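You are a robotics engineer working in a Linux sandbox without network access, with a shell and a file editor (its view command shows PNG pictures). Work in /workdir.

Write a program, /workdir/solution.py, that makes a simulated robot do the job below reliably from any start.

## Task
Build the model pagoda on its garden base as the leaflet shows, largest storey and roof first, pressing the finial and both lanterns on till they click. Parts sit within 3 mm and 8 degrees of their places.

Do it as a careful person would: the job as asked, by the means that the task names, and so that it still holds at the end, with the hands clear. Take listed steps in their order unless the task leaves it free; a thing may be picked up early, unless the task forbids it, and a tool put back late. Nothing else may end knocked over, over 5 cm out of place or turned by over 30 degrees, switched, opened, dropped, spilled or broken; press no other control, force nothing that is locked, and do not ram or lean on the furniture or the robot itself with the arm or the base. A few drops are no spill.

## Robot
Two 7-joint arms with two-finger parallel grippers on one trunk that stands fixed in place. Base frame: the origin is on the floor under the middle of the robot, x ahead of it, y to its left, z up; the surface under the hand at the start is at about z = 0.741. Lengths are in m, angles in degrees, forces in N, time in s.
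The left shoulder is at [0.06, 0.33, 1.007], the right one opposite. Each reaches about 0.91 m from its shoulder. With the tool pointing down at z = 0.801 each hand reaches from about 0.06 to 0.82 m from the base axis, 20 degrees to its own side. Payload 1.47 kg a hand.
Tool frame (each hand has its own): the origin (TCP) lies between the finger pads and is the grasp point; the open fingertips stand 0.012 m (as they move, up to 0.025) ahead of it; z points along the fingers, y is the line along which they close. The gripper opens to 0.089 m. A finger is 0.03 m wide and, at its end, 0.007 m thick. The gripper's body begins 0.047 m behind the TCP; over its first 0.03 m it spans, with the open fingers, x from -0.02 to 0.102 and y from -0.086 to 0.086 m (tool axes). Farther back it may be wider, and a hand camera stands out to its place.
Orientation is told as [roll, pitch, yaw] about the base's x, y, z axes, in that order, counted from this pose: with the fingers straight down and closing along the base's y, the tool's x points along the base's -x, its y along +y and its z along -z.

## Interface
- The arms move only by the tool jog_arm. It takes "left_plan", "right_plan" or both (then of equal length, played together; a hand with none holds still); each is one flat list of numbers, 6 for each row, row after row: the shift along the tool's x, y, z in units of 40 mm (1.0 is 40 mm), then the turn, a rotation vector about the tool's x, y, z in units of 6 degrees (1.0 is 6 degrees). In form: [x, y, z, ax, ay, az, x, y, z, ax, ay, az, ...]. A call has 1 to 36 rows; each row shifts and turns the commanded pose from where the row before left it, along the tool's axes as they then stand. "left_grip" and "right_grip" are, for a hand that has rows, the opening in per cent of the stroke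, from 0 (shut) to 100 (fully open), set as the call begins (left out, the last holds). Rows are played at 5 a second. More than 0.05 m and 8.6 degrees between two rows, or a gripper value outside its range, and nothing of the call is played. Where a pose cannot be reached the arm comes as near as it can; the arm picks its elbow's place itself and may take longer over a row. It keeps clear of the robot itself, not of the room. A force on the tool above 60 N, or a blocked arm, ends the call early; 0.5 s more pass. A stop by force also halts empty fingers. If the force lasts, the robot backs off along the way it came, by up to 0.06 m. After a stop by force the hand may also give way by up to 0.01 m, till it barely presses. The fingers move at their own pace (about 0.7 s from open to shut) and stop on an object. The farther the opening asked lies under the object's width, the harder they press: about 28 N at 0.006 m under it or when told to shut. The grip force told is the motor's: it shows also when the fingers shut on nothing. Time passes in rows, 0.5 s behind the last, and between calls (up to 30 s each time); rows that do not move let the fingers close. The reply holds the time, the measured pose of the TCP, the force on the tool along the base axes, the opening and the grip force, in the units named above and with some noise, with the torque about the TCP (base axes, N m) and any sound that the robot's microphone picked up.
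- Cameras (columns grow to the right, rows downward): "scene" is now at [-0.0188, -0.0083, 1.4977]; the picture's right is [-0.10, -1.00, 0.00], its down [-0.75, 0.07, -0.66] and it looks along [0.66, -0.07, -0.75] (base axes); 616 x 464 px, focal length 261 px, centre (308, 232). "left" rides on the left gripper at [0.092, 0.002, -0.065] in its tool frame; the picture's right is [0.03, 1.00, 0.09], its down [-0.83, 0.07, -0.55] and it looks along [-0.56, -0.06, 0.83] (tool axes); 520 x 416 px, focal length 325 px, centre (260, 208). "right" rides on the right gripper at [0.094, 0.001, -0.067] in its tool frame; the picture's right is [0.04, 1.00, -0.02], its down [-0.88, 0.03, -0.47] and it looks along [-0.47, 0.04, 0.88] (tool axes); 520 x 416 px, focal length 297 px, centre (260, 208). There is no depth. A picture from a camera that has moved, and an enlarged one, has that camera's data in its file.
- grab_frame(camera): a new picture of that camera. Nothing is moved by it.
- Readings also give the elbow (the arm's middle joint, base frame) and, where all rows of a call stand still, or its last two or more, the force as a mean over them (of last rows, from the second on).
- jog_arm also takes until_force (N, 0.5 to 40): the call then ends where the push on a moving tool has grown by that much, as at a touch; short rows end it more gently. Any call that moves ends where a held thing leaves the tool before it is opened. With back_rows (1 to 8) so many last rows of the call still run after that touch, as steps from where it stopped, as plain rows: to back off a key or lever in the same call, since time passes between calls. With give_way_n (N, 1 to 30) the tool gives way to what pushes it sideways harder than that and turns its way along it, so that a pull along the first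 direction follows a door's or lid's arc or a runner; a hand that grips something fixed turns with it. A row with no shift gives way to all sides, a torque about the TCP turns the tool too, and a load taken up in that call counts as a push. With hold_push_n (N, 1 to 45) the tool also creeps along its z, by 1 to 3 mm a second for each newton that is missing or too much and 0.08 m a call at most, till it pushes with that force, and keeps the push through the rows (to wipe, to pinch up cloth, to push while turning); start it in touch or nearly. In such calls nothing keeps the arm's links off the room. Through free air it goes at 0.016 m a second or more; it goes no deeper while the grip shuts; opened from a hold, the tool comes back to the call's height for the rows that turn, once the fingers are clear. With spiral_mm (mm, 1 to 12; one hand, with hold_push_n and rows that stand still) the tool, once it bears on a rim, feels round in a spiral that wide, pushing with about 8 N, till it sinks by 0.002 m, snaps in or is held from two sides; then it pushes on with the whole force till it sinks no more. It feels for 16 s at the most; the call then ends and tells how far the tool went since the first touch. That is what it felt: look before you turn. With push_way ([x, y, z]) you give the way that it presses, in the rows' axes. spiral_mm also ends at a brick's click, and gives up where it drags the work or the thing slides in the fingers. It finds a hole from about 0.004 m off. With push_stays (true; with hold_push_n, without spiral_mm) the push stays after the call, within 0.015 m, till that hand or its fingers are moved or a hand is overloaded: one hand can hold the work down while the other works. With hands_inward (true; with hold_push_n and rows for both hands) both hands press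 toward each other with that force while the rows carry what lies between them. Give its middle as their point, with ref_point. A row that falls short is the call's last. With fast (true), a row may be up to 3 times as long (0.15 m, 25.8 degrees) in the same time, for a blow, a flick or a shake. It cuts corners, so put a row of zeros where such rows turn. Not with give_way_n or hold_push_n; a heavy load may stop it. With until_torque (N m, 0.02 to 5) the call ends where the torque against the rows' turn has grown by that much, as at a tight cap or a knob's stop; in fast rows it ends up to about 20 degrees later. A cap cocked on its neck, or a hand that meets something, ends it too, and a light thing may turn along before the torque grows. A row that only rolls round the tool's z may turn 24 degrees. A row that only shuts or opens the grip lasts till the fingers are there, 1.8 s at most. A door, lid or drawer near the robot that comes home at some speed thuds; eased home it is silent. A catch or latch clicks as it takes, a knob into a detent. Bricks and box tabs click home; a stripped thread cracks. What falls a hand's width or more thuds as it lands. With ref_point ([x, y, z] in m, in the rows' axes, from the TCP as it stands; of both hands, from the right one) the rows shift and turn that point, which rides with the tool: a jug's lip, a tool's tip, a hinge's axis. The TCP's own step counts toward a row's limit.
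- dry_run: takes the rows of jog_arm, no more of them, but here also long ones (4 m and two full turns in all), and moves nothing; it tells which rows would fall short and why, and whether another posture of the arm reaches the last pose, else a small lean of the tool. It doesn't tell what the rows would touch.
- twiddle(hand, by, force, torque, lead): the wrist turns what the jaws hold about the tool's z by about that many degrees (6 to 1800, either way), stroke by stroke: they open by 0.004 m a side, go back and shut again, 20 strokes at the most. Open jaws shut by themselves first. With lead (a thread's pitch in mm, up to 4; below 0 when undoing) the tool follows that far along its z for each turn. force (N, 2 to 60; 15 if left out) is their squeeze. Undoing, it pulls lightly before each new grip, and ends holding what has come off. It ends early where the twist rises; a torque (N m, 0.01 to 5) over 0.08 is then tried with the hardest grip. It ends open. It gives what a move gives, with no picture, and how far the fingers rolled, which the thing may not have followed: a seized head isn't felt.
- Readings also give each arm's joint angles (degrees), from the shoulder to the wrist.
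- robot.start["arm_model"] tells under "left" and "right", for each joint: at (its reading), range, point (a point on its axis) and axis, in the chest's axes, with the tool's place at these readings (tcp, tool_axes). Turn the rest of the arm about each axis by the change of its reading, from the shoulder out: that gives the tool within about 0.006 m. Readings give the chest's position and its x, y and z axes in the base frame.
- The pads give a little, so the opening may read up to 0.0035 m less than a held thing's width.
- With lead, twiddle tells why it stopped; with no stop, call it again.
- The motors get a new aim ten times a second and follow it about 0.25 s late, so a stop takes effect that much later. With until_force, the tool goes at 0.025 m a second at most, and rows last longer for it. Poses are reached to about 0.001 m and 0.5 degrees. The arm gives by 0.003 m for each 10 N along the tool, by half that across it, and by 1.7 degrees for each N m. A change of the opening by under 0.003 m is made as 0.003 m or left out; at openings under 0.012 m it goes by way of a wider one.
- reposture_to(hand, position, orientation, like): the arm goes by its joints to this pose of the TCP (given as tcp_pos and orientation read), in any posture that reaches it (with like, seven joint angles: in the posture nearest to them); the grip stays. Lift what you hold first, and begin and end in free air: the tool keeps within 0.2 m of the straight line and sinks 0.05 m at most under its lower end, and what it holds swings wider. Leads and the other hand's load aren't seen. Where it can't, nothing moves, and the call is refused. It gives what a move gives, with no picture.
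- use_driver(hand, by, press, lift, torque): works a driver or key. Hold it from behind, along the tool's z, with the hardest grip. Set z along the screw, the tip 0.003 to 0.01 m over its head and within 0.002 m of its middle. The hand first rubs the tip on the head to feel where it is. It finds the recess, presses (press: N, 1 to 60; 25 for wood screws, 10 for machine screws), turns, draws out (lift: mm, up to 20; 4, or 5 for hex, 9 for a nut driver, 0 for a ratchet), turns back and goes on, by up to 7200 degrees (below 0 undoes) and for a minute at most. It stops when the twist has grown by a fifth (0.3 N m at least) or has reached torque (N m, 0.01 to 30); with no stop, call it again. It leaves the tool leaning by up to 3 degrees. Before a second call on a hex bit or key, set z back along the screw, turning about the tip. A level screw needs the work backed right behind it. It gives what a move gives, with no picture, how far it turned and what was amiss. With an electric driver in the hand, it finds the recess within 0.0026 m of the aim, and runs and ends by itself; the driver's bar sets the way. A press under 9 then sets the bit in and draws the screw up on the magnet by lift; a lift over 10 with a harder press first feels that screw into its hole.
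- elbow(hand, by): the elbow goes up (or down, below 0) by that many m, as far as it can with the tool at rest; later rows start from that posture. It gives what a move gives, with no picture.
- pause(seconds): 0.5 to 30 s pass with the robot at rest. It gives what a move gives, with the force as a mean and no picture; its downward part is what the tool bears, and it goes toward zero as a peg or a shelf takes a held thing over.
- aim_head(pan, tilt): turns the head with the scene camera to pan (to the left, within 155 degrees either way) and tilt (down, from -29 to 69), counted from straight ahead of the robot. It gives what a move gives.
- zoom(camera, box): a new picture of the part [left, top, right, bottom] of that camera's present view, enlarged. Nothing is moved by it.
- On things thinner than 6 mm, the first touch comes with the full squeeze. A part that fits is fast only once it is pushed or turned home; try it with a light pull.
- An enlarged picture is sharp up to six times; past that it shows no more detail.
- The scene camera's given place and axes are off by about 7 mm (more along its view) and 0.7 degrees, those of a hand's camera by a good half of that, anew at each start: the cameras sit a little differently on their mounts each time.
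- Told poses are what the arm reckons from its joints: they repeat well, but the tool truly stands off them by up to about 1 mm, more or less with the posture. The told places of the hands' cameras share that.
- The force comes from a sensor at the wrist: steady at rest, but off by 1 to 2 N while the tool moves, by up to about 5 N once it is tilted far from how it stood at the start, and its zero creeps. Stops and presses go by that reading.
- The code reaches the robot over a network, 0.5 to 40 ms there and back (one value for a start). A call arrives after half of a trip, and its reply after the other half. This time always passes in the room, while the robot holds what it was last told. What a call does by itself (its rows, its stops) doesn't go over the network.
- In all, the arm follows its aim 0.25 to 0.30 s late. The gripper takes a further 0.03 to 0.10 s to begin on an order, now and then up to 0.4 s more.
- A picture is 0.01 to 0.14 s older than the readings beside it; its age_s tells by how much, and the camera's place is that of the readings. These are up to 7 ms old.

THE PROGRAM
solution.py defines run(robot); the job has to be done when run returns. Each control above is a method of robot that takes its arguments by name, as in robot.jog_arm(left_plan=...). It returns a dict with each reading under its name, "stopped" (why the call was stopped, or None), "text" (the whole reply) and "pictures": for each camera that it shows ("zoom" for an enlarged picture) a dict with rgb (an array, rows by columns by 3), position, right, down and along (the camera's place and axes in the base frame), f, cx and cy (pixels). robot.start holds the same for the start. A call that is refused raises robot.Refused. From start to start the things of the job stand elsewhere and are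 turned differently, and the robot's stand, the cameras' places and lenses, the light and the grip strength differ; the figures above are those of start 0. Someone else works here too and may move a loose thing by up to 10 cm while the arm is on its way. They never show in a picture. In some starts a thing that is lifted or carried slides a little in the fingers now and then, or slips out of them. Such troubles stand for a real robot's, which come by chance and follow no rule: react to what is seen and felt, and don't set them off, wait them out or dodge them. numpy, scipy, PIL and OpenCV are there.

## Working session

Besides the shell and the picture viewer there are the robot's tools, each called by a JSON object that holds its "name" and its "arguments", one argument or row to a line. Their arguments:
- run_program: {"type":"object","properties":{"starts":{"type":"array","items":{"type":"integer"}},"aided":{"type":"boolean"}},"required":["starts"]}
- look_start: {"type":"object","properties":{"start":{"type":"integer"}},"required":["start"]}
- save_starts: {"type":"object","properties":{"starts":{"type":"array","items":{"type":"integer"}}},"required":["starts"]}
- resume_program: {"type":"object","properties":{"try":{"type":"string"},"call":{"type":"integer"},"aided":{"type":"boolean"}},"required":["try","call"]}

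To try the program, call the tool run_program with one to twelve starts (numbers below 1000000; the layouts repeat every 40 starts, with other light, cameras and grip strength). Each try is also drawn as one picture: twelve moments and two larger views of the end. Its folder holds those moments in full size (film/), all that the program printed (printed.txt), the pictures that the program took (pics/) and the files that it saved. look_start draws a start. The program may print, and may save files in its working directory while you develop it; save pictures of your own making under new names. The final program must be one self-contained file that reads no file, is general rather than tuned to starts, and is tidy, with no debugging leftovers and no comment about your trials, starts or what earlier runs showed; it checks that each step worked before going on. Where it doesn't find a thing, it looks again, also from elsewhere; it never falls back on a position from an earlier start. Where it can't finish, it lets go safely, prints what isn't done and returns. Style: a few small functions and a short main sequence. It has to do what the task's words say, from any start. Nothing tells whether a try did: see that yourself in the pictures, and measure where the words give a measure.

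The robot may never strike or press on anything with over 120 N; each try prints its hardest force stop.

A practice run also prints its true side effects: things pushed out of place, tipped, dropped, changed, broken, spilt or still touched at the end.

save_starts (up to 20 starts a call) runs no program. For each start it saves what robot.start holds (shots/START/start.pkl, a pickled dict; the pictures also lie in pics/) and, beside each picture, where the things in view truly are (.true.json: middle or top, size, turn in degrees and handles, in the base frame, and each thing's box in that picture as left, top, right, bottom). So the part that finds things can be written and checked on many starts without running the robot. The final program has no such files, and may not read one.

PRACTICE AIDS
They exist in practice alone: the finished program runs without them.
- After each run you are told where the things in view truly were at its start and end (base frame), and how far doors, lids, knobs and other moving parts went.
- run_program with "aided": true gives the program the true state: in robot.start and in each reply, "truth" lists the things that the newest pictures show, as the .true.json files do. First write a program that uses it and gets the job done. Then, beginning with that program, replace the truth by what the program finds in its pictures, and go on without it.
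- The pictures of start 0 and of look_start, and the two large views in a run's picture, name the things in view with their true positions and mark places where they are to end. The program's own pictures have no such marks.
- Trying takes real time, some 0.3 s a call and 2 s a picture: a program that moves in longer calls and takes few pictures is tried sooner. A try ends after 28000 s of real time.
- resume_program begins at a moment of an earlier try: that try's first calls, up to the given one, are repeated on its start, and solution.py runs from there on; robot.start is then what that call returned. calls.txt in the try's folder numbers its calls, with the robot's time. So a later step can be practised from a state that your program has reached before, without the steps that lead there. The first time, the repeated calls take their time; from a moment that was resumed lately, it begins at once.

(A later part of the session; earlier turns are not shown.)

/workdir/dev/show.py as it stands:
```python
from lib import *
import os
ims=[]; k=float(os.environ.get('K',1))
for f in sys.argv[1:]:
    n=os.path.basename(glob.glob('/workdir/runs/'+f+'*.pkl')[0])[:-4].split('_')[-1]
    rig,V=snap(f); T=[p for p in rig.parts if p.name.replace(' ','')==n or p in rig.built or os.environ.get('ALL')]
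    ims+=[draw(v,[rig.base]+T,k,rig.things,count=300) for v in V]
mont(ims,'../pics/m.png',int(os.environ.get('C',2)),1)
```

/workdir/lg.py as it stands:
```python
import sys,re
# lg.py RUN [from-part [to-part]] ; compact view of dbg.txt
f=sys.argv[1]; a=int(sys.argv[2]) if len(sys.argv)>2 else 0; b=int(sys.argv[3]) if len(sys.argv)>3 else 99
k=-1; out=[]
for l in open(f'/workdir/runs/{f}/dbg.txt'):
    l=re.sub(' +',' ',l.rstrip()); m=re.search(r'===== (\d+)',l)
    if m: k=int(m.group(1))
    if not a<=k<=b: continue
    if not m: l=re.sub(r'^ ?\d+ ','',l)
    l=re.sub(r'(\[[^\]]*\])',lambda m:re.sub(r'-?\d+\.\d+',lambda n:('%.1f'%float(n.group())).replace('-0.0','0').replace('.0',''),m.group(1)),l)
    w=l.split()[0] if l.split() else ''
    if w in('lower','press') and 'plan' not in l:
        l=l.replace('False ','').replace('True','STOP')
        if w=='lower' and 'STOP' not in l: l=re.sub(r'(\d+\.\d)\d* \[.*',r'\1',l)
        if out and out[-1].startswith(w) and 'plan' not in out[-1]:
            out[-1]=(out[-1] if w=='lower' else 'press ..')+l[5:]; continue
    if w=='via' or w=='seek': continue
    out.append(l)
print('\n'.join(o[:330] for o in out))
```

```bash
cd /workdir && cat src/e_robot.py && cat dev/m_main.py && cat mk.py
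```

```text
# ---------------------------------------------------------------- the robot

def camera_pose(picture):
    axes = np.c_[picture["right"], picture["down"], picture["along"]]
    return frame(picture["position"], Rotation.from_matrix(axes).as_matrix())


class Rig:
    """The robot with its latest readings, and the things known to be round it."""

    def __init__(self, robot):
        self.robot, self.readings, self.moved, self.clicked = robot, dict(robot.start), 0.0, False
        self.base = self.mat = self.holder = None
        self.things, self.parts, self.built = [], [], []
        self.doubted, self.unfound, self.last_seen = [], [], {}
        self.arms = [Arm(self, hand) for hand in HANDS]
        self.head = Camera(self, "scene")

    def call(self, control, **arguments):
        try:
            reply = getattr(self.robot, control)(**arguments)
        except self.robot.Refused as refusal:
            raise Trouble(f"{control} was refused: {refusal}") from None
        self.readings.update(reply)
        heard = str(reply.get("heard"))
        self.clicked = (self.clicked or "snap" in heard or "click" in heard) and "pop" not in heard
        if control == "reposture_to":
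            self.moved = reply["t"]
        for arm in self.arms:
            if arm.load:
                arm.load.pose = arm.pose @ arm.hold
        return reply

    def loose(self):
        return [part for part in self.parts if part.pose is not None and part not in self.built]

    def standing(self):
        return [self.base, self.holder, *self.built, *self.loose()]

    def forget(self, part):
        """Drops a part's pose; the arms keep off that spot till the part is found again."""
        self.last_seen[part], part.pose = part.at(part.pose), None

    def obstacles(self, without=()):
        """Boxes round the known things; the pillar, which topples at a touch, gets a wider berth while it is loose."""
        known = [self.last_seen.get(thing) if thing.pose is None else thing for thing in self.things if thing not in without]
        boxes = [thing.pose @ thing.boxes * ((1.6, 1.6, 1, 1) if thing.long and thing not in self.built else 1)
                 for thing in known if thing]
        return np.concatenate(boxes if self.built or self.loose() else boxes + [self.base.pose @ unexplored()])


class Camera:
    def __init__(self, rig, name):
        self.rig, self.name, self.correction = rig, name, np.eye(4)
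        self.green, self.grey_by_green = np.array([60, 100, 85]), np.array([2.2, 1.42, 1.6])
        self.first = rig.readings["pictures"][name]
        self.size = np.array(np.shape(self.first["rgb"])[1::-1])

    def view(self, picture):
        covers = box_faces(np.concatenate([arm.boxes() for arm in self.rig.arms]))
        return View(np.asarray(picture["rgb"], np.uint8), camera_pose(picture) @ self.correction, picture["f"],
                    np.array([picture["cx"], picture["cy"]]) - 0.5, self.green * self.grey_by_green, covers)

    def enlarged(self, whole, corner, size):
        """An enlarged picture, with its colours brought into line with the whole view's."""
        left, top, right, bottom = (int(v) for v in np.round(np.r_[corner, corner + size]))
        picture = self.rig.call("zoom", camera=self.name, box=[left, top, right, bottom])["pictures"]["zoom"]
        gain = (whole.rgb[top:bottom, left:right].mean((0, 1)) + 1) / (np.mean(picture["rgb"], (0, 1)) + 1)
        return {**picture, "rgb": np.minimum(picture["rgb"] * gain, 255)}

    def whole(self):
        if self.rig.readings["t"] < self.rig.moved + 0.4:
            self.rig.call("pause", seconds=0.5)
        picture = self.rig.call("grab_frame", camera=self.name)["pictures"][self.name]
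        rgb = np.asarray(picture["rgb"])[::4, ::4]
        if greenish(rgb).mean() > 0.03:
            self.green = np.median(rgb[greenish(rgb)], 0) + 1
        return self.view(picture)

    def doubled(self):
        """The whole view, put together from four enlarged quarters."""
        whole, half = self.whole(), self.size / 2
        rows = [[self.enlarged(whole, half * (u, v), half) for u in (0, 1)] for v in (0, 1)]
        return self.view({**rows[0][0], "rgb": np.vstack([np.hstack([p["rgb"] for p in row]) for row in rows])})

    def close_up(self, whole, point, radius):
        """An enlarged view of what the present whole view shows within a radius of the point."""
        size = self.size * np.clip(2.2 * radius / whole.pixel_size(point) / self.size[1], 1 / 6, 1)
        return self.view(self.enlarged(whole, np.clip(whole.project(point) - size / 2, 0, self.size - size), size))


class Arm:
    def __init__(self, rig, hand):
        self.rig, self.hand, self.camera = rig, hand, Camera(rig, hand)
        chest = frame(rig.readings["chest position"], np.array(rig.readings["chest axes"]).T)
        self.kinematics = Kinematics(rig.readings["arm_model"][hand], chest)
        self.side = np.sign(self.kinematics.points[0, 1])
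        self.home = frame(self.kinematics.points[0] + (0.3, 0.07 * self.side, 0.1)) @ attitude(0)
        self.home_posture = self.kinematics.solve([self.home])[0][0]
        self.mount = inverse(self.pose) @ camera_pose(self.camera.first)
        self.aim, self.load, self.hold = self.pose, None, None

    def reading(self, name):
        return np.array(self.rig.readings[f"{self.hand}_{name}"])

    @property
    def pose(self):
        axes = Rotation.from_euler("xyz", self.reading("orientation"), degrees=True).as_matrix()
        return frame(self.reading("tcp_pos"), axes) @ turn("y", 180)

    @property
    def width(self):
        return float(self.reading("width"))

    @property
    def eye(self):
        return (self.pose @ self.mount)[:3, 3]

    @property
    def other(self):
        return next(arm for arm in self.rig.arms if arm is not self)

    def outward(self, point):
        return bearing(point - self.kinematics.points[0])

    def carried_boxes(self):
        boxes = hand_boxes(self.width)
        return np.concatenate([boxes, self.hold @ self.load.boxes]) if self.load else boxes

    def boxes(self):
        links = self.kinematics.link_boxes([self.reading("joint angles")])[0][0]
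        return np.concatenate([links, self.pose @ hand_boxes(self.width)])

    def gaps(self, postures, keep_off=()):
        """For each posture, the gap between each obstacle and the arm with its load; and the tool's pose."""
        links, tools = self.kinematics.link_boxes(postures)
        moving = np.concatenate([links, tools[:, None] @ self.carried_boxes()], 1)
        return np.c_[clearances(moving, self.rig.obstacles([self.load]), 35 * MM),
                     clearances(moving, np.array([*self.other.boxes(), *keep_off]), 55 * MM) - 20 * MM], tools

    def effort(self, poses, fixed):
        """How awkward it is to reach each pose, with the other arm at home; infinite if it cannot be done."""
        postures, reached = self.kinematics.solve(poses)
        links, tools = self.kinematics.link_boxes(postures)
        parked = self.other.kinematics.link_boxes([self.other.home_posture])[0][0]
        reached &= (self.kinematics.room(postures).min(1) > 4) & (clearances(links, fixed).min(1) > 15 * MM)
        reached &= clearances(np.concatenate([links, tools[:, None] @ hand_boxes(0)[-4:]], 1),
                              np.concatenate([parked, self.other.home @ hand_boxes(OPEN)]), 0.05).min(1) > 0.04
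        return np.where(reached, self.kinematics.strain(postures), np.inf)

    def route(self, goal, posture):
        """Poses and postures by which the joints can go to the goal without coming near anything."""
        nodes = [(self.pose, self.reading("joint angles")), (goal, posture)]
        for pose, seed in nodes[:2]:
            exits = [shift(-back, 0, up) @ pose for back in (0, 0.1, 0.2) for up in (0.04, 0.1, 0.2, 0.3)]
            exits += [shift(0, aside, 0.1) @ pose for aside in (-0.12, 0.12)]
            nodes += [node[:2] for node in zip(exits, *self.kinematics.solve(exits, seed)) if node[2]]
        nodes.append((self.home, self.home_posture))
        end_gaps, ends = self.gaps([nodes[0][1], posture])

        def length(a, b):
            return apart(nodes[a][0], nodes[b][0])[0] + 0.003 * np.abs(nodes[a][1] - nodes[b][1]).max()

        @functools.cache
        def leeway(a, b):
            """What share of the wished margin is kept between two nodes; near the ends less is wished."""
            gaps, tools = self.gaps(np.linspace(nodes[a][1], nodes[b][1], 2 + int(length(a, b) / 0.012)))
            away = np.linalg.norm(tools[:, None, :2, 3] - ends[:, :2, 3], axis=2)[..., None]
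            margin = min(12 * MM + 0.04 * length(a, b), 34 * MM)
            wished = np.minimum(margin, (end_gaps - 1.5 * MM + 0.15 * away).min(1))
            return (1 + (gaps - wished) / np.maximum(wished, 4 * MM)).min()

        for least in (1, 0.75, 0.5):
            queue, left = [(0.0, 0.0, [0])], set(range(len(nodes)))
            while queue:
                _, cost, path = heapq.heappop(queue)
                if path[-1] in left and (len(path) == 1 or leeway(*path[-2:]) >= least):
                    if path[-1] == 1:
                        DBG('  tight route', least) if least < 1 else 0
                        return [nodes[k] for k in path[1:]]
                    left.remove(path[-1])
                    for k in left:
                        onward = cost + length(path[-1], k) + 0.05
                        heapq.heappush(queue, (onward + length(k, 1), onward, path + [k]))
        raise Trouble(f"the {self.hand} arm finds no free way")

    def travel(self, goal, detours=3):
        """Goes to a pose through free air; where the robot picks another posture on the way, the rest is planned anew."""
        postures, reached = self.kinematics.solve([goal])
        if not reached[0]:
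            raise Trouble(f"the {self.hand} arm cannot reach there")
        if np.any(np.greater(apart(self.pose, goal), (2 * MM, 1))):
            for pose, posture in self.route(goal, postures[0]):
                self.reposture(pose, posture)
                if detours and np.abs(posture - self.reading("joint angles")).max() > 17:
                    return self.travel(goal, detours - 1)

    def retire(self):
        self.travel(self.home)

    def reposture(self, pose, posture):
        """Goes by the joints, in stages short enough to leave the robot no other posture or path to choose."""
        now = self.reading("joint angles")
        postures = np.linspace(now, posture, 3 + int(np.abs(posture - now).max() / 2.5))
        path = self.kinematics.chain(postures)[2]
        way = path[:, :3, 3] - path[0, :3, 3]
        swing, sag = np.linalg.norm(np.cross(way, unit(way[-1])), axis=1).max(), min(0, way[-1, 2]) - way[:, 2].min()
        if swing > 0.16 or sag > 0.03 or np.abs(posture - now).max() > (100 if posture[5] > -40 else 19):
            self.reposture(path[len(path) // 2], postures[len(path) // 2])
            return self.reposture(pose, posture)
        angles = Rotation.from_matrix((pose @ turn("y", 180.001))[:3, :3]).as_euler("xyz", degrees=True)
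        try:
            stopped = self.rig.call("reposture_to", hand=self.hand, position=pose[:3, 3].tolist(),
                                    orientation=angles.tolist(), like=posture.tolist())["stopped"]
            self.note_aim(pose, stopped)
        except Trouble:
            DBG('refused', self.hand, pose, now, posture, __import__('sys').exc_info()[1])
            stopped = self.follow([*path[1:-1], pose, pose])
        DBG('OTHER POSTURE', now, posture, self.reading("joint angles")) if np.abs(posture - self.reading("joint angles")).max() > 17 else 0
        if np.any(np.greater(apart(self.pose, pose), (5 * MM, 2))):
            raise Trouble(f"the {self.hand} arm did not get where it should: {stopped}")

    def note_aim(self, goal, stopped):
        """Keeps track of the commanded pose, from which the next rows count."""
        self.aim = self.pose if stopped or apart(goal, self.pose)[0] > 2 * MM else goal

    def follow(self, poses, **options):
        """Leads the tool through these poses, one a row; tells why it was stopped, if it was."""
        for k in range(0, len(poses), 36):
            stretch = poses[k:k + 36]
            rows = np.array([untwist(inverse(a) @ b) for a, b in zip([self.aim] + stretch, stretch)])
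            options[f"{self.hand}_plan"] = (rows / np.repeat([40 * MM, np.radians(6)], 3)).ravel().tolist()
            stopped = self.rig.call("jog_arm", **options)["stopped"]
            self.note_aim(stretch[-1], stopped)
            if stopped:
                return stopped
        return None

    def slide(self, goal, step=20 * MM, rest=0, **options):
        """Goes straight to a pose in rows of this length, then rests for some rows."""
        distance, degrees = apart(self.aim, goal)
        count = int(np.ceil(max(distance / step, degrees / 4, 1)))
        return self.follow([blend(self.aim, goal, min(1, (k + 1) / count)) for k in range(count + rest)], **options)

    def grip(self, width):
        self.slide(self.aim, rest=1, **{f"{self.hand}_grip": float(np.clip(width / OPEN * 100, 0, 100))})

    def looking_at(self, point, tool, distance, below=0.0):
        """The pose with these tool axes from which the camera sees the point so far below its picture's middle."""
        return frame(point - apply(tool @ self.mount @ turn("x", -below), UP * distance)) @ tool

    def faces(self, point):
        """Whether the point lies near and in front of the hand's camera."""
        seen = apply(inverse(self.pose @ self.mount), point)
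        return bool(0 < seen[2] < 0.45 and np.abs(seen[:2]).max() < 0.75 * seen[2])

    def within_reach(self, poses, keep_off=()):
        """Those of the poses that the arm can take up with room to spare."""
        postures, reached = self.kinematics.solve(poses)
        easy = np.flatnonzero(reached & (self.kinematics.strain(postures) < 0.7))
        return [poses[k] for k in easy[self.gaps(postures, keep_off)[0][easy].min(1) >= 25 * MM]]

    def headroom(self, pose):
        """The narrowest gap on the joints' straight way to a pose."""
        way = np.linspace(self.reading("joint angles"), self.kinematics.solve([pose])[0][0], 8)
        return self.gaps(way[2:])[0].min()
_call=Rig.call
def _counted(self,control,**a):
    _N[1]+=1
    q0=self.readings.get(a.get('hand','')+'_joint angles')
    r=_call(self,control,**a)
    if control=='reposture_to':
        if not _MOVES: _MOVES.append(open('moves.txt','w'))
        print(_N[1],a['hand'],repr([q0,np.round(a['like'],1).tolist(),r[a['hand']+'_joint angles'],r[a['hand']+'_contact_force']]),r['text'][:0],file=_MOVES[0],flush=True)
    s=[(k,r[k]) for k in r if 'sound' in k or 'heard' in k]
    if s or (r.get('stopped') and 'as much as' not in r['stopped']): DBG('   !!',_N[1],control,s,r.get('stopped'))
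    moved=[]; T=r.get('truth') or []
    for t in (T['things'] if isinstance(T,dict) and 'things' in T else T):
        p=np.array(t['centre'],float)*1000; L=_TRUE.setdefault(t['name'],[])
        if any(a.load is not None and np.linalg.norm(a.load.centre()*1000-p)<25 for a in self.arms):
            L[:]=[q for q in L if np.linalg.norm(q-p)>20]; continue
        k=min(range(len(L)),key=lambda k:np.linalg.norm(L[k]-p),default=None)
        if k is None or np.linalg.norm(L[k]-p)>20: L.append(p)
        elif np.abs(L[k]-p).max()>1.5: moved.append('%s %s'%(t['name'],np.round(p-L[k]))); L[k]=p
    if moved: DBG('   ~~',_N[1],control,*moved[:4],len(moved))
    return r
_TRUE={}; _MOVES=[]
Rig.call=_counted
class _Stop(Exception): pass
_mount=mount
def mount(rig,part,mishaps):
    k=rig.parts.index(part)
    if not mishaps: SAVE('state%02d'%k,STATE(rig)); DBG('=====',k,part.name,'call',_N[1],'t',rig.readings['t'])
    if k>=UPTO: raise _Stop
    return _mount(rig,part,mishaps)
def VERDICT(rig):
    T=rig.call('grab_frame',camera='scene').get('truth') or []; SAVE('endtruth',T)
    poses=[p.pose for p in rig.parts]; out={}
    for p,pl in places(rig).items():
        p.pose=replace(pl,guide=None).pose(); key=p.name.replace('left ','').replace('right ','').rstrip(' 12345')
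        for t in T:
            if key in t['name'] and np.linalg.norm(t['centre']-p.centre())<0.015:
                out[rig.parts.index(p)]=np.r_[(t['centre']-p.centre())*1000,t.get('tilt',0),0 if p.shape.period==ROUND else wrap(t['yaw']-bearing(rig.base.pose[:3,0]),90)]
    for p,q in zip(rig.parts,poses): p.pose=q
    if out:
        A=np.array(list(out.values())); d=np.median(A,0)*(1,1,1,0,1); A-=d
        DBG('VERDICT',d,'worst',np.abs(A).max(0),'unseen',[k for k in range(17) if k not in out and k not in (5,7,9,11,13)])
def run(robot):
    import traceback
    _OUT[0]=open('dbg.txt','w'); SNAPPING[0]=True; rig=None
    try:
        if RESUME and robot.start.get('t',1)>0: rig=RESTORE(robot,min(map(_pickle.loads,RESUME),key=lambda S:sum(np.abs(np.subtract(S['readings'][k],robot.start[k])).sum() for k in ('left_joint angles','right_joint angles','t') if k in robot.start)))
        else: rig=Rig(robot); twice_if_needed(get_ready,rig); twice_if_needed(survey,rig,rig.parts[0]); SAVE('state_first',STATE(rig)); clear_site(rig)
        build(rig)
    except _Stop: pass
    except Exception: DBG(traceback.format_exc()[-900:] if not isinstance(__import__('sys').exc_info()[1],Trouble) else 'ENDED %s'%__import__('sys').exc_info()[1])
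    for arm in rig.arms:
        with contextlib.suppress(Trouble): arm.retire()
    try: SAVE('state_end',STATE(rig)); VERDICT(rig)
    except Exception: DBG(traceback.format_exc()[-500:])
    rig.call('aim_head',pan=150,tilt=0); DBG('done',rig.readings['t'],'calls',_N[1],'built',len(rig.built))
import sys,pickle
from build import source
upto=int(sys.argv[1]) if len(sys.argv)>1 else 99
res=[pickle.dumps(d.get('state',d)) for f in sys.argv[2:] for d in [pickle.load(open(f,'rb'))]]
import os
s=source(False,['m_main']+os.environ.get('X','').split())+'\nUPTO=%d\nRESUME=%r\n'%(upto,res); compile(s,'s','exec'); open('/workdir/solution.py','w').write(s)
for f,r in zip(sys.argv[2:],res): print(f,'call',pickle.loads(r)['calls'])
```

```bash
cd /workdir && grep -h "OTHER POSTURE" runs/036_start*/dbg.txt | cut -c1-260 | head -30; grep -c "OTHER POSTURE" runs/036_start*/dbg.txt | tr '\n' ' '
```

```text
2340 OTHER POSTURE [8.60 -8.10 1.40 123.90 -2.80 23.40 -35.00] [31.63 15.27 0.33 124.21 -5.18 -39.57 -56.67] [72.90 22.40 -51.00 122.60 -20.30 -42.50 -29.40]
1999 OTHER POSTURE [23.00 -34.40 -14.60 140.20 -1.80 32.80 -43.80] [59.73 -36.53 -29.60 156.99 -4.37 -23.24 -73.68] [68.80 -39.60 -30.50 156.50 18.00 -24.10 -94.40]
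1016 OTHER POSTURE [-17.50 -7.70 -0.50 155.00 0.20 12.90 -0.60] [-41.26 1.28 2.54 144.02 30.96 42.56 -41.22] [-22.40 1.20 -16.20 144.10 31.60 42.50 -41.70]
1169 OTHER POSTURE [-1.30 -7.40 0.40 155.50 1.40 12.10 -1.80] [23.15 0.97 -2.48 144.60 -31.20 43.05 41.18] [3.80 1.00 17.00 144.50 -31.80 43.30 41.70]
1784 OTHER POSTURE [4.20 14.00 -6.90 100.60 -26.20 3.00 46.20] [13.18 37.13 -10.72 89.45 -37.05 -39.95 73.86] [43.40 60.50 -73.80 81.10 -31.50 -57.30 120.60]
1883 OTHER POSTURE [2.30 13.30 -4.90 100.80 -27.20 3.40 46.80] [12.17 35.96 -9.64 89.65 -37.91 -39.30 74.66] [43.60 59.90 -74.50 81.10 -32.10 -57.40 121.90]
1299 OTHER POSTURE [37.50 18.40 2.10 153.50 1.00 -71.90 -0.50] [14.92 -8.42 -2.40 156.03 34.92 18.76 -65.67] [31.60 -9.30 -19.90 156.90 29.20 17.20 -61.90]
2033 OTHER POSTURE [-12.80 -32.10 -0.20 123.20 -0.20 89.10 -12.80] [35.60 -67.50 4.51 151.73 -13.76 37.67 -39.27] [-36.20 -58.20 19.50 127.10 -119.90 -65.10 72.30]
1694 OTHER POSTURE [3.80 -37.90 8.20 145.60 1.00 31.30 -1.30] [19.95 -43.33 16.12 167.25 2.54 -24.68 9.04] [1.90 -46.20 18.60 165.20 -34.50 -28.10 42.60]
1636 OTHER POSTURE [48.00 -7.10 -1.70 146.90 -62.30 73.80 78.70] [5.81 0.38 0.00 139.95 0.04 39.61 83.80] [28.10 0.60 -22.40 139.80 0.50 39.60 83.40]
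1837 OTHER POSTURE [15.00 -5.50 0.50 154.10 2.20 11.50 -3.40] [39.18 1.38 -2.27 143.63 -31.18 42.76 39.46] [21.80 1.50 15.30 143.60 -32.00 43.00 40.00]
2422 OTHER POSTURE [-5.90 -4.20 5.10 97.80 -0.10 66.70 1.30] [27.48 -1.29 2.00 70.46 -1.36 90.95 3.58] [8.90 -1.40 20.00 70.30 -0.80 91.20 3.30]
2843 OTHER POSTURE [-17.60 10.40 -1.00 111.00 0.10 56.50 -1.00] [62.19 39.62 -20.89 53.64 -76.29 110.01 -88.37] [50.00 38.90 4.00 52.80 -91.60 117.90 -87.80]
 982 OTHER POSTURE [35.60 -1.80 -6.20 156.60 -5.80 -34.70 2.40] [-8.85 -0.15 1.73 143.41 30.79 23.48 -63.54] [17.60 -0.20 -24.80 143.70 31.00 23.00 -63.70]
runs/036_start14/dbg.txt:1 runs/036_start16/dbg.txt:0 runs/036_start20/dbg.txt:1 runs/036_start25/dbg.txt:2 runs/036_start26/dbg.txt:2 runs/036_start27/dbg.txt:2 runs/036_start28/dbg.txt:1 runs/036_start30/dbg.txt:0 runs/036_start32/dbg.txt:4 runs/036_start33/dbg.txt:1 runs/036_start34/dbg.txt:0 runs/036_start35/dbg.txt:0 
```

```bash
cd /workdir && for s in 34 35 28; do echo "--- $s"; python3 lg.py 036_start$s 2 2 | grep -v "presence\|^down\|^gripped" | cut -c1-200 | sed 's/support.*//' | head -34; done
```

```text
--- 34
 805 ===== 2 stair call 302 t 416.600
inspect stair 0.563 <600.8 -317.7 749.6 y-94.3 t0.5>
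plan stair 6.313 [inf 1.5] [3 5.5]
move stair right 6.293 tool <-0.6 0.0 30.6 y0.0 t160.0> to <570.7 225.4 749.6 y5.7 t0.0>
hover 0.413 <600.9 -317.4 749.4 y-94.3 t0.5> <600.9 -317.6 813.6 y-94.5 t159.6>
inspect stair 0.668 <570.1 224.0 749.8 y4.7 t0.4>
plan stair 3.046 [1.2 2.1] [3 5.5]
move stair left 3.046 tool <-8.0 0.0 30.3 y0.0 t180.0> to <635.0 111.2 758.9 y5.7 t0.0>
hover 0.444 <569.9 225.2 749.4 y4.7 t0.4> <562.3 223.9 813.2 y4.9 t179.8>
watch 0.380 off [-4.2 0.1 25.4 0.2 -0.5 0] moved [-0.9 0.3 0.2 0.2 0.4 0.1] 
watch 0.334 off [0.3 0.5 6.7 0.7 -0.1 -0.3] moved [1.2 0.3 -1.4 0.4 0 0.3] 
jumped [0.3 0.3]
watch 0.353 off [-3.1 0 2.8 -1.1 0.3 1.5] moved [-1.2 -0.3 1.3 -1.2 -0.3 -1.2] 
watch 0.316 off [0.3 0.1 6 0.4 -0.1 -0.3] moved [1.2 0.1 -1.1 0.4 0.2 0.3] 
mishap the stair cannot be lined up with its place 29.100 <633.9 111.3 767.6 y5.9 t0.2>
TROUBLE the stair cannot be lined up with its place
inspect stair 0.627 <570.3 223.3 749.4 y4.8 t0.2>
base 0.488 [0 0.1 0 0 0 0.1]
plan stair 3.063 [1.2 2.1] [3 5.5]
move stair left 3.063 tool <-8.0 0.0 30.3 y0.0 t180.0> to <635.0 111.2 758.9 y5.7 t0.0>
hover 0.445 <569.7 224.2 749.3 y4.8 t0.3> <562.0 222.8 813.6 y4.9 t179.9>
jumped [0.4 0.4]
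watch 0.426 off [-4.4 0.3 25.2 -0.1 -0.1 -0.2] moved [-1.1 -0.1 -0.1 -0.1 0.2 0] 
watch 0.359 off [-1.1 0.1 5.5 -0.2 0 0.1] moved [0.1 0 0.3 -0.1 0 -0.3] 
lower [0.1 -0.1] 1.4
watch 0.339 off [-0.1 -0.2 0.1 -0.8 -1 0.5] moved [-0.3 -0.1 0.1 -0.6 -1 0.4] 
--- 35
 742 ===== 2 stair call 268 t 371.000
askew [[0.3 <714.8 -163.3 736.8 y168.5 t0.7>] [0.3 <714.8 -163.4 736.9 y168.6 t1>] [0.3 <715.4 -166 729.9 y171.4 t7>] [0.3 <715.9 -166.4 729.1 y171.8 t7.6>]]
inspect stair 0.299 <714.8 -163.3 736.8 y168.5 t0.7>
plan stair 4.089 [3.6 2.3] [3.2 3.2]
move stair right 4.089 tool <-8.0 0.0 30.1 y0.0 t180.0> to <635.7 -1.0 746.9 y-4.9 t0.0>
hover 0.061 <714.1 -161.3 736.3 y168.5 t0.7> <722.7 -164.4 800.2 y168.6 t179.4>
mishap the stair is no longer where it was 42.000 <714.1 -161.3 736.3 y168.5 t0.7>
TROUBLE the stair is no longer where it was
askew [[0.1 <711.5 -160.6 735.7 y174.8 t9.1>] [0.1 <708.1 -146 748.8 y-95.1 t139>] [0.1 <710 -160.5 732.2 y175.2 t52.1>] [0.1 <708.7 -149.3 757.4 y-95.2 t164.9>]]
inspect stair 0.086 <708.1 -146.0 748.8 y-95.1 t139.0>
survey [stair] missing []
inspect stair 0.642 <670.0 -234.8 738.3 y175.0 t0.2>
base 0.476 [0.2 0 0 0 0 -0.1]
plan stair 3.766 [3.2 1.2] [3.2 3.2]
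move stair right 3.766 tool <-8.0 -0.0 30.1 y180.0 t180.0> to <635.7 -1.0 746.9 y-4.9 t0.0>
hover 0.525 <669.5 -234.6 737.9 y174.8 t0.2> <678.2 -235.6 801.1 y-5.0 t179.8>
watch 0.451 off [-3.7 -0.4 25.1 0.1 -1 -0.3] moved [1.1 -0.4 -0.2 0 -0.9 0.2] 
watch 0.440 off [2.2 0.2 3 -0.1 -2 0.2] moved [-1.4 -0.5 2.5 0.1 -1.8 0] 
watch 0.437 off [-3.2 0.2 7.2 -0.3 2.2 -0.1] moved [1.2 0.3 -2.4 0 2.2 0.2] 
watch 0.389 off [1.7 -0.6 3.6 0.1 0.5 0.2] moved [-2.4 -0.3 1.5 -0.2 0.5 -0.4] 
mishap the stair cannot be lined up with its place 27.500 <634.6 -0.8 754.7 y-4.6 t0.1>
TROUBLE the stair cannot be lined up with its place
inspect stair 0.608 <670.3 -234.3 737.7 y175.2 t0.2>
base 0.476 [0.2 0 0 0 0 -0.1]
plan stair 3.679 [3.4 1.4] [3.1 3.1]
move stair right 3.679 tool <-8.0 -0.0 30.1 y180.0 t180.0> to <635.7 -1.0 746.9 y-4.9 t0.0>
hover 0.524 <669.7 -234.3 737.6 y175.2 t0.2> <677.9 -235.4 800.6 y-4.7 t179.8>
watch 0.412 off [-4 0.4 25.4 0.2 -0.7 -0.4] moved [1.2 0.7 -0.2 -0.1 -0.7 0.2] 
watch 0.388 off [2.3 -0.5 3.4 0 -2.2 0.1] moved [-1.7 -0.4 2.1 0.1 -2.2 0] 
jumped [0.4 0.5]
watch 0.447 off [-0.7 -0.7 5.2 -0.6 0.8 -0.6] moved [-0.3 0.1 -0.5 0.4 0.9 0.8] 
lower [0.4 -0.4] 2.0
watch 0.463 off [-2.2 -0.2 2.1 -0.6 10.4 0.9] moved [-1.4 0.3 2 0.6 10.5 1.1] 
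inspect stair 0.518 <634.4 -0.7 749.5 y-3.4 t10.5>
--- 28
 986 ===== 2 stair call 361 t 498.100
inspect stair 0.593 <640.2 -133.8 740.1 y-169.3 t0.3>
plan stair 3.549 [2.2 1.4] [3 3]
move stair right 3.549 tool <-8.0 -0.0 30.3 y180.0 t180.0> to <587.1 -10.7 750.0 y-3.8 t0.0>
hover 0.516 <639.6 -133.7 740.4 y-169.5 t0.3> <648.2 -132.4 804.2 y10.6 t179.8>
watch 0.473 off [-4 0.1 24.9 -0.1 -0.6 0] moved [0.7 0.6 -0.5 -0.1 -0.7 -0.1] 
watch 0.425 off [-1.1 -0.5 4.1 -0.3 0.3 -0.2] moved [-0.2 0 0.3 0.2 0.5 0.1] 
lower STOP [-0.5 0.4] 4.267 [0 0.2 -0.5] STOP [0.6 -1.1] 4.176 [-0.6 0.1 -0.4] STOP [0.1 1.3] 4.202 [0.1 0.1 -0.1] STOP [-0.5 -0.8] 4.376 [-0.2 0.5 -0.5]
watch 0.382 off [-1 -0.9 7.7 -0.5 -0.4 -0.3] moved [0.2 -0.1 0.1 0.1 -0.2 0.2] 
watch 0.369 off [-2.7 -1.5 2.1 -0.9 2.4 -1.1] moved [0.6 -0.8 2.3 1 2.1 1.3] 
watch 0.319 off [0.6 0.8 6.9 1.3 -2.7 2.1] moved [-0.5 0 -2.2 -1.3 -2.7 -2.2] 
watch 0.471 off [-0.5 0.4 4.7 0.3 0.7 -0.2] moved [-0.1 0.1 -0.2 -0.1 0.6 0.5] 
lower STOP [-0.6 0.2] 3.731 [-0.2 0 -0.2] [0.6 -0.8] 1.5
watch 0.520 off [0.6 -0.6 0.1 0 -0.3 -0.1] moved [0 0.2 0.1 0.1 -0.5 0.2] 
```

```bash
cd /workdir && cat src/c_vision.py src/c_vmatch.py
```

```text
# ---------------------------------------------------------------- pictures and edge fitting

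class View:
    """A picture with its camera's pose, and the faces of whatever may hide things in it."""

    def __init__(self, rgb, pose, f, centre, white, covers):
        self.rgb, self.pose, self.f, self.centre, self.white, self.covers = rgb, pose, f, centre, white, covers
        self.size = np.array(rgb.shape[1::-1])

    def tones(self):
        return cv2.GaussianBlur(np.sqrt(self.rgb.astype(np.float32) + 12) * 20, (0, 0), 0.8)

    def project(self, points):
        p = apply(inverse(self.pose), points)
        return self.centre + self.f * p[..., :2] / np.maximum(p[..., 2:], 1e-3)

    def rays(self, pixels):
        d = (np.asarray(pixels, float) - self.centre) / self.f
        return np.concatenate([d, np.ones_like(d[..., :1])], -1) @ self.pose[:3, :3].T

    def on_level(self, pixels, height):
        d = self.rays(pixels)
        return self.pose[:3, 3] + d * (height - self.pose[2, 3]) / np.minimum(d[..., 2:], -1e-3)

    def inside(self, pixels, margin=3):
        return ((pixels >= margin) & (pixels <= self.size - 1 - margin)).all(-1)

    def pixel_size(self, point):
        return np.maximum(apply(inverse(self.pose), point)[..., 2], 0.02) / self.f

    def crop(self, point, pixel_size, half):
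        """The part of the view round a point, with pixels of the given size there."""
        factor, middle = self.pixel_size(point) / pixel_size, self.project(point)
        side = int(round((2 * half + 1) / factor))
        factor = (2 * half + 1) / side
        rgb = cv2.resize(cv2.getRectSubPix(self.rgb, (side, side), tuple(middle)), (2 * half + 1,) * 2,
                         interpolation=cv2.INTER_AREA if factor < 1 else cv2.INTER_CUBIC)
        return View(rgb, self.pose, self.f * factor, half + (self.centre - middle) * factor, self.white, self.covers)


def sample(image, pixels):
    flat = np.asarray(pixels, np.float32).reshape(len(pixels), -1, 2)
    values = cv2.remap(image, flat, None, cv2.INTER_LINEAR, borderMode=cv2.BORDER_REPLICATE)
    return values.reshape(np.shape(pixels)[:-1] + image.shape[2:])


def first_hit(quads, rays):
    """Depth and index of the nearest quadrilateral that each ray meets from its front (camera frame, z = 1)."""
    depth, index = np.full(len(rays), np.inf), np.full(len(rays), -1)
    normals = np.cross(quads[:, 2] - quads[:, 0], quads[:, 3] - quads[:, 1])
    offsets = (normals * quads.mean(1)).sum(1)
    flat = quads[..., :2] / np.maximum(quads[..., 2:], 1e-3)
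    near = np.flatnonzero((offsets < 0) & (quads[..., 2].max(1) > 0.01)
                          & (flat.max(1) >= rays[:, :2].min(0, initial=9)).all(1)
                          & (flat.min(1) <= rays[:, :2].max(0, initial=-9)).all(1))
    if len(near):
        walls = np.cross(quads[near], np.roll(quads[near], -1, 1))
        within = np.logical_and.reduce([rays @ walls[:, k].T <= 1e-15 for k in range(4)])
        ray, face = np.nonzero(within)
        face = near[face]
        hits = offsets[face] / np.minimum((normals[face] * rays[ray]).sum(1), -1e-15)
        order = np.argsort(-hits)
        depth[ray[order]], index[ray[order]] = hits[order], face[order]
    return depth, index


def seen_from(view, points, quads, slack):
    """Which of the points (base frame) no quadrilateral hides."""
    to_camera = inverse(view.pose)
    p = apply(to_camera, points)
    return first_hit(apply(to_camera, quads), p / np.maximum(p[:, 2:], 1e-3))[0] > p[:, 2] - slack


def outline(view, thing, covers=(), count=400):
    """Points on the edges that the view shows of a thing, and the edges' directions, in the thing's frame."""
    mesh, points = thing.mesh, thing.points()
    eye = apply(inverse(thing.pose), view.pose[:3, 3])
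    a, b = ((mesh.normals * (eye - mesh.points[mesh.faces[:, 0]])).sum(1) > 0)[mesh.sides.T]
    edges = mesh.edges[(a != b) | ((mesh.sharp | mesh.border) & a)]
    ends = view.project(points)[edges]
    run = np.r_[0, np.cumsum(np.minimum(np.linalg.norm(ends[:, 1] - ends[:, 0], axis=1), 2000) + 1e-9)]
    spacing = max(2.0, run[-1] / count / 10)
    stops = np.arange(0.7, run[-1], spacing)
    k = np.searchsorted(run, stops) - 1
    begin, end = mesh.points[edges[k].T]
    spots = begin + (end - begin) * ((stops - run[k]) / (run[k + 1] - run[k]))[:, None]
    placed = apply(thing.pose, spots)
    pixels = view.project(placed)
    keep = view.inside(pixels)
    strides = np.linalg.norm(pixels - np.roll(pixels, 1, 0), axis=1).clip(0, spacing) * keep
    keep &= np.diff(np.cumsum(strides) // max(1.9, strides.sum() / count), prepend=0) > 0
    for quads, slack in ((points[mesh.faces], 0.4 * MM), (covers, 1.0 * MM)):
        if len(quads):
            keep[keep] = seen_from(view, placed[keep], quads, slack)
    return spots[keep], unit(end - begin)[keep]


def across(view, pose, points, tangents):
    """Pixels of edge points, and the directions across the edges in the picture."""
    pixels = view.project(apply(pose, points))
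    along = unit(view.project(apply(pose, points + tangents * 1e-4)) - pixels)
    return pixels, along[:, ::-1] * (1, -1)


def edge_offsets(view, pixels, normals, reach):
    """How far along each normal an edge lies that agrees with the others (pixels), and how clear it is (0 to 1)."""
    steps = np.arange(-int(reach) - 3, int(reach) + 4)
    sideways = normals[:, ::-1] * (1, -1)
    grid = (pixels[:, None, None] + steps[:, None, None] * normals[:, None, None]
            + np.array([-3, -1.5, 0, 1.5, 3])[:, None] * sideways[:, None, None])
    tones = sample(view.tones, grid)
    slope = np.linalg.norm((tones[:, 2:] - tones[:, :-2]).mean(2), axis=2) / 2
    skew = np.linalg.norm(tones[:, 1:-1, 3] - tones[:, 1:-1, 1], axis=2) / 3
    before, here, after = slope[:, :-2], slope[:, 1:-1], slope[:, 2:]
    clear = here ** 2 / (here ** 2 + 9 + 6 * skew[:, 1:-1] ** 2) * ((here >= before) & (here > after))
    places = steps[2:-2] + np.clip(0.5 * (after - before) / np.maximum(2 * here - before - after, 1e-6), -1, 1)
    rows, shifts = np.arange(len(pixels)), ball(reach, max(1, reach / 10))[:, :2]
    votes = cv2.GaussianBlur(clear, (5, 1), 1)[rows, np.round(shifts @ normals.T).astype(int) - steps[2]].sum(1)
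    common = normals @ shifts[(votes * np.exp(-0.15 * (shifts ** 2).sum(1) / reach ** 2)).argmax()]
    best = (clear * here ** 0.4 / (1 + ((places - common[:, None]) / (1 + 0.3 * reach)) ** 2) ** 2).argmax(1)
    return places[rows, best], clear[rows, best]


class Sighting:
    """The picture's edges that lie nearest to a thing's outline."""

    def __init__(self, view, thing, others, reach):
        self.view, self.thing = view, thing
        self.points, tangents = outline(view, thing, covers_of(view, thing, others))
        pixels, self.normals = across(view, thing.pose, self.points, tangents)
        self.sizes = view.pixel_size(apply(thing.pose, self.points))
        self.reach, offsets, self.clear = 2.0, np.zeros(0), np.zeros(0)
        if len(pixels):
            self.reach = max(2.0, reach / np.median(self.sizes))
            offsets, self.clear = edge_offsets(view, pixels, self.normals, self.reach)
        self.found = pixels + self.normals * offsets[:, None]
        self.weights = self.clear / (0.16 + (0.1 * MM / self.sizes) ** 2) * 30 / (30 + len(pixels))

    def misses(self):
        return ((self.view.project(apply(self.thing.pose, self.points)) - self.found) * self.normals).sum(1)


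def covers_of(view, thing, others):
    """The faces, of the robot and of other things, that lie near the line of sight to a thing."""
    eye, centre = view.pose[:3, 3], thing.centre()
    near = [other.faces() for other in others if other.mesh is not thing.mesh and other.pose is not None
            and np.linalg.norm(np.cross(other.centre() - eye, unit(centre - eye))) < other.radius + thing.radius]
    return np.concatenate([view.covers] + near)


def adjust(arrange, x, spreads, sightings, tolerance=0.3):
    """One robust least-squares step; arrange(x) puts things and cameras in place, x is 0 within its spreads."""
    def misses(values):
        arrange(values)
        return np.concatenate([sighting.misses() for sighting in sightings])

    now, step, eye = misses(x), np.zeros(len(x)), np.eye(len(x))
    slopes = np.array([(misses(x + row * spreads * 1e-3) - now) * 1e3 for row in eye])
    weights = np.concatenate([sighting.weights for sighting in sightings])
    widths = np.concatenate([np.full(len(s.points), s.reach * tolerance) for s in sightings])
    for k in range(6):
        trusted = slopes * weights / (1 + ((now + step @ slopes) / widths / (2 if k < 2 else 1)) ** 2) ** 2
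        step = -np.linalg.solve(trusted @ slopes.T + eye, trusted @ now + x / spreads)
    arrange(x + step * spreads)
    return x + step * spreads


def fit(freedoms, views, others=()):
    """Moves things onto their edges in the views; each has a pivot and six spreads (mm, degrees) about it.
    The views may shift a little too, and are returned so."""
    things, views = [thing for thing, _, _ in freedoms], [copy.copy(view) for view in views if view.tones.size]
    poses, eyes = [thing.pose for thing in things], [view.pose for view in views]
    spreads = np.concatenate([np.r_[np.multiply(s[:3], MM), np.radians(s[3:])] for _, _, s in freedoms]
                             + [np.full(3 * len(views), 0.5 * MM)])

    def arrange(x):
        for (thing, pivot, _), pose, motion in zip(freedoms, poses, x[:6 * len(things)].reshape(-1, 6)):
            thing.pose = pivot @ twist(motion) @ np.linalg.solve(pivot, pose)
        for view, eye, offset in zip(views, eyes, x[6 * len(things):].reshape(-1, 3)):
            view.pose = frame(offset) @ eye

    x = np.zeros(len(spreads))
    for reach in (3, 3, 2, 1.5, 1, 0.7, 0.5):
        x = adjust(arrange, x, spreads, [Sighting(view, thing, [*things, *others], reach * MM)
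                                         for view in views for thing in things])
    return views
# ---------------------------------------------------------------- recognising things

# Colours against the plinth's grey: log red/green, log blue/green, log brightness, then the spread of each.
PALETTE = {
    "orange": (0.7, -0.25, -0.38, 0.15, 0.36, 0.5), "red": (0.7, -0.1, -0.55, 0.17, 0.25, 0.5),
    "gold": (0.26, -1.0, -0.5, 0.17, 0.36, 0.65), "wood": (0.26, -0.4, -0.15, 0.1, 0.16, 0.45),
    "stone": (0, -0.01, -0.2, 0.08, 0.08, 0.55), "slate": (-0.03, 0.05, -0.75, 0.07, 0.07, 0.3),
    "gravel": (0.03, -0.07, 0.12, 0.1, 0.1, 0.4), "white": (0.07, -0.1, -0.45, 0.14, 0.1, 0.5)}
WAYS = 8


def greenish(rgb):
    return (rgb[..., 1] > 1.15 * rgb[..., 0] + 5) & (rgb[..., 1] > 0.9 * rgb[..., 2])


def hues(view, rgb):
    red, green, blue = np.moveaxis(np.log(rgb / view.white + 0.05).astype(np.float32), -1, 0)
    return np.stack([red - green, np.maximum(blue - green, -1.1), (red + green) / 2], -1)


def likeness(view, rgb, colours):
    """How well each pixel suits each of the colours (0 to 1)."""
    palette = np.float32([PALETTE[colour] for colour in colours])
    return 1 / (1 + ((((hues(view, rgb)[..., None, :] - palette[:, :3]) / palette[:, 3:]) ** 2).sum(-1) / 5) ** 2)


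def edge_strengths(image):
    """Per pixel: how clear an edge runs there in each direction (0 to 1)."""
    dx, dy = (np.atleast_3d(cv2.Sobel(image, -1, k, 1 - k, scale=1 / 8)) for k in (1, 0))
    xx, xy, yy = ((a * b).sum(2, keepdims=True) for a, b in ((dx, dx), (dx, dy), (dy, dy)))
    cos, sin = (f(np.arange(WAYS, dtype=np.float32) * np.pi / WAYS) for f in (np.cos, np.sin))
    slope = xx * cos ** 2 + 2 * xy * cos * sin + yy * sin ** 2
    return slope / (slope + 14 + 10 * (xx + yy - slope))


def evidence(view, colours, main):
    """Per pixel: edges, of the picture or of its patches of the main colour; then the likeness to each colour."""
    tints = likeness(view, view.rgb, colours)
    patches = cv2.morphologyEx(tints[..., colours.index(main)], cv2.MORPH_CLOSE, np.ones((5, 5)))
    edges = np.maximum(edge_strengths(view.tones), edge_strengths(cv2.GaussianBlur(patches ** 2 * 45, (0, 0), 1.0)))
    return np.concatenate([edges, tints], 2)


def template(view, thing, covers, colours):
    """Where in the view's evidence to look up the thing: its edges (kinds 0 to 3, by direction), its colours (4),
    and its main colour round about it (5)."""
    pixels, normals = across(view, thing.pose, *outline(view, thing, covers, 150))
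    ways = np.round(np.arctan2(normals[:, 1], normals[:, 0]) / np.pi * WAYS) % WAYS
    corners = view.project(thing.points())
    grid = np.stack(np.meshgrid(*np.linspace(corners.min(0) - 4, corners.max(0) + 4, 12).T), -1).reshape(-1, 2)
    grid = grid[view.inside(grid)]
    faces = first_hit(apply(inverse(view.pose), np.concatenate([thing.faces(), covers])),
                      np.c_[(grid - view.centre) / view.f, np.ones(len(grid))])[1]
    names = np.r_[thing.mesh.colours, ["any"] * len(covers) + [thing.shape.colour]][faces]
    spots = np.c_[grid, WAYS + np.searchsorted(colours, names), 4 + (faces < 0)]
    return np.r_[np.c_[pixels, ways, ways // 2], spots[names != "any"]]


def match(thing, views, poses, offsets, pixel_size, others=()):
    """Of these poses, each shifted by any of the offsets, the one that the views bear out best, with its score."""
    centre, colours = apply(poses[0], thing.middle), sorted(set(thing.mesh.colours) - {"any"})
    half = int(1.5 * (thing.radius + np.linalg.norm(offsets, axis=1).max()) / pixel_size) + 8
    strides = np.array([1, 2 * half + 1]) * (WAYS + len(colours))
    sums, counts = np.zeros((len(poses), 6, len(offsets))), np.zeros((len(poses), 6, 1))
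    for view in views:
        if view.inside(view.project(apply(poses[0], thing.mesh.points))).mean() > 0.15:
            crop = view.crop(centre, pixel_size, half)
            table = evidence(crop, colours, thing.shape.colour).ravel()
            covers = covers_of(crop, thing.at(poses[0]), others)
            moves, back = np.unique(np.round(crop.project(centre + offsets) - half) @ strides, return_inverse=True)
            for k, pose in enumerate(poses):
                spots = template(crop, thing.at(pose), covers, colours)
                spots = spots[view.inside((spots[:, :2] - crop.centre) * view.f / crop.f + view.centre)]
                places = (np.round(spots[:, :2]) @ strides + spots[:, 2])[:, None] + moves
                kinds = np.float32(spots[:, 3] == np.arange(6)[:, None])
                sums[k] += (kinds @ table.take(places.astype(int), mode="clip"))[:, back]
                counts[k] += kinds.sum(1, keepdims=True)
    shares, weights = (sums + 0.6) / (counts + 4), np.sqrt(counts[:, :4] + 4)
    edges = np.exp((np.log(shares[:, :4]) * weights).sum(1) / weights.sum(1))
    scores = edges * np.sqrt(shares[:, 4] * (1 - 0.95 * shares[:, 5] ** 2))
    k, j = np.unravel_index(scores.argmax(), scores.shape)
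    MARK(edges[k, j], shares[k, 4, j], shares[k, 5, j])
    return scores[k, j], frame(offsets[j]) @ poses[k]


def certainty(thing, views, others=()):
    return match(thing, views, [thing.pose], np.zeros((1, 3)), min(0.65 * MM, thing.radius / 30), others)[0]


def ball(radius, step, rise=0.0):
    """Offsets on a grid, out to the radius sideways and to the rise up and down."""
    flat, tall = (np.arange(-int(r / step), int(r / step) + 1) * step for r in (radius, rise))
    grid = np.stack(np.meshgrid(flat, flat, tall), -1).reshape(-1, 3)
    return grid[np.hypot(*grid.T[:2]) <= radius * 1.01]


def about(thing, motion):
    """The thing's pose after a turn about its centre, in the base frame's axes."""
    return frame(thing.centre()) @ motion @ frame(-thing.centre()) @ thing.pose
```

```bash
cd /workdir && ls runs/036_start35 | grep stair | grep pkl | tr '\n' ' '; python3 lg.py 036_start35 2 2 | grep -v "presence\|^down\|^gripped" | cut -c1-200 | sed 's/support.*//' | tail -n +35; cd dev; F=$(ls ../runs/036_start35 | grep watch_stair | grep pkl | head -3 | cut -c1-4 | sed 's/^/036_start35\//'); K=1.2 C=2 python3 show.py $F
```

```text
s017_inspect_stair.pkl s018_hover_stair.pkl s019_inspect_stair.pkl s022_inspect_stair.pkl s026_hover_stair.pkl s027_watch_stair.pkl s028_watch_stair.pkl s029_watch_stair.pkl s030_watch_stair.pkl s032_inspect_stair.pkl s036_hover_stair.pkl s037_watch_stair.pkl s038_watch_stair.pkl s039_watch_stair.pkl s040_watch_stair.pkl s041_inspect_stair.pkl s042_hover_stair.pkl s043_watch_stair.pkl s044_watch_stair.pkl s045_watch_stair.pkl s124_presence_stair.pkl plan stair 4.210 [2.6 2.6] [3.1 3.1]
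move stair right 4.210 tool <-12.0 0.0 30.1 y0.0 t180.0> to <635.7 -1.0 746.9 y-4.9 t0.0>
hover 0.266 <633.8 -0.6 749.5 y-3.4 t10.5> <628.1 -0.3 812.2 y-3.6 t169.6>
tight route 0.750
watch 0.373 off [-3.4 -0.4 25.1 0 0 0.2] moved [-0.4 0.4 0.2 0.1 0.1 -0.1] 
watch 0.347 off [-0.8 0.2 4.2 0.1 0.2 0.5] moved [0.2 0 0.2 0.1 -0.2 -0.2] 
lower STOP [-0.7 0.2] 3.749 [1.1 0 0.8] [0.4 -0.2] 0.7
watch 0.445 off [0.6 -0.4 0.2 0.1 -0.6 0] moved [0.2 -0.3 0.2 -0.1 -0.3 0] 
```

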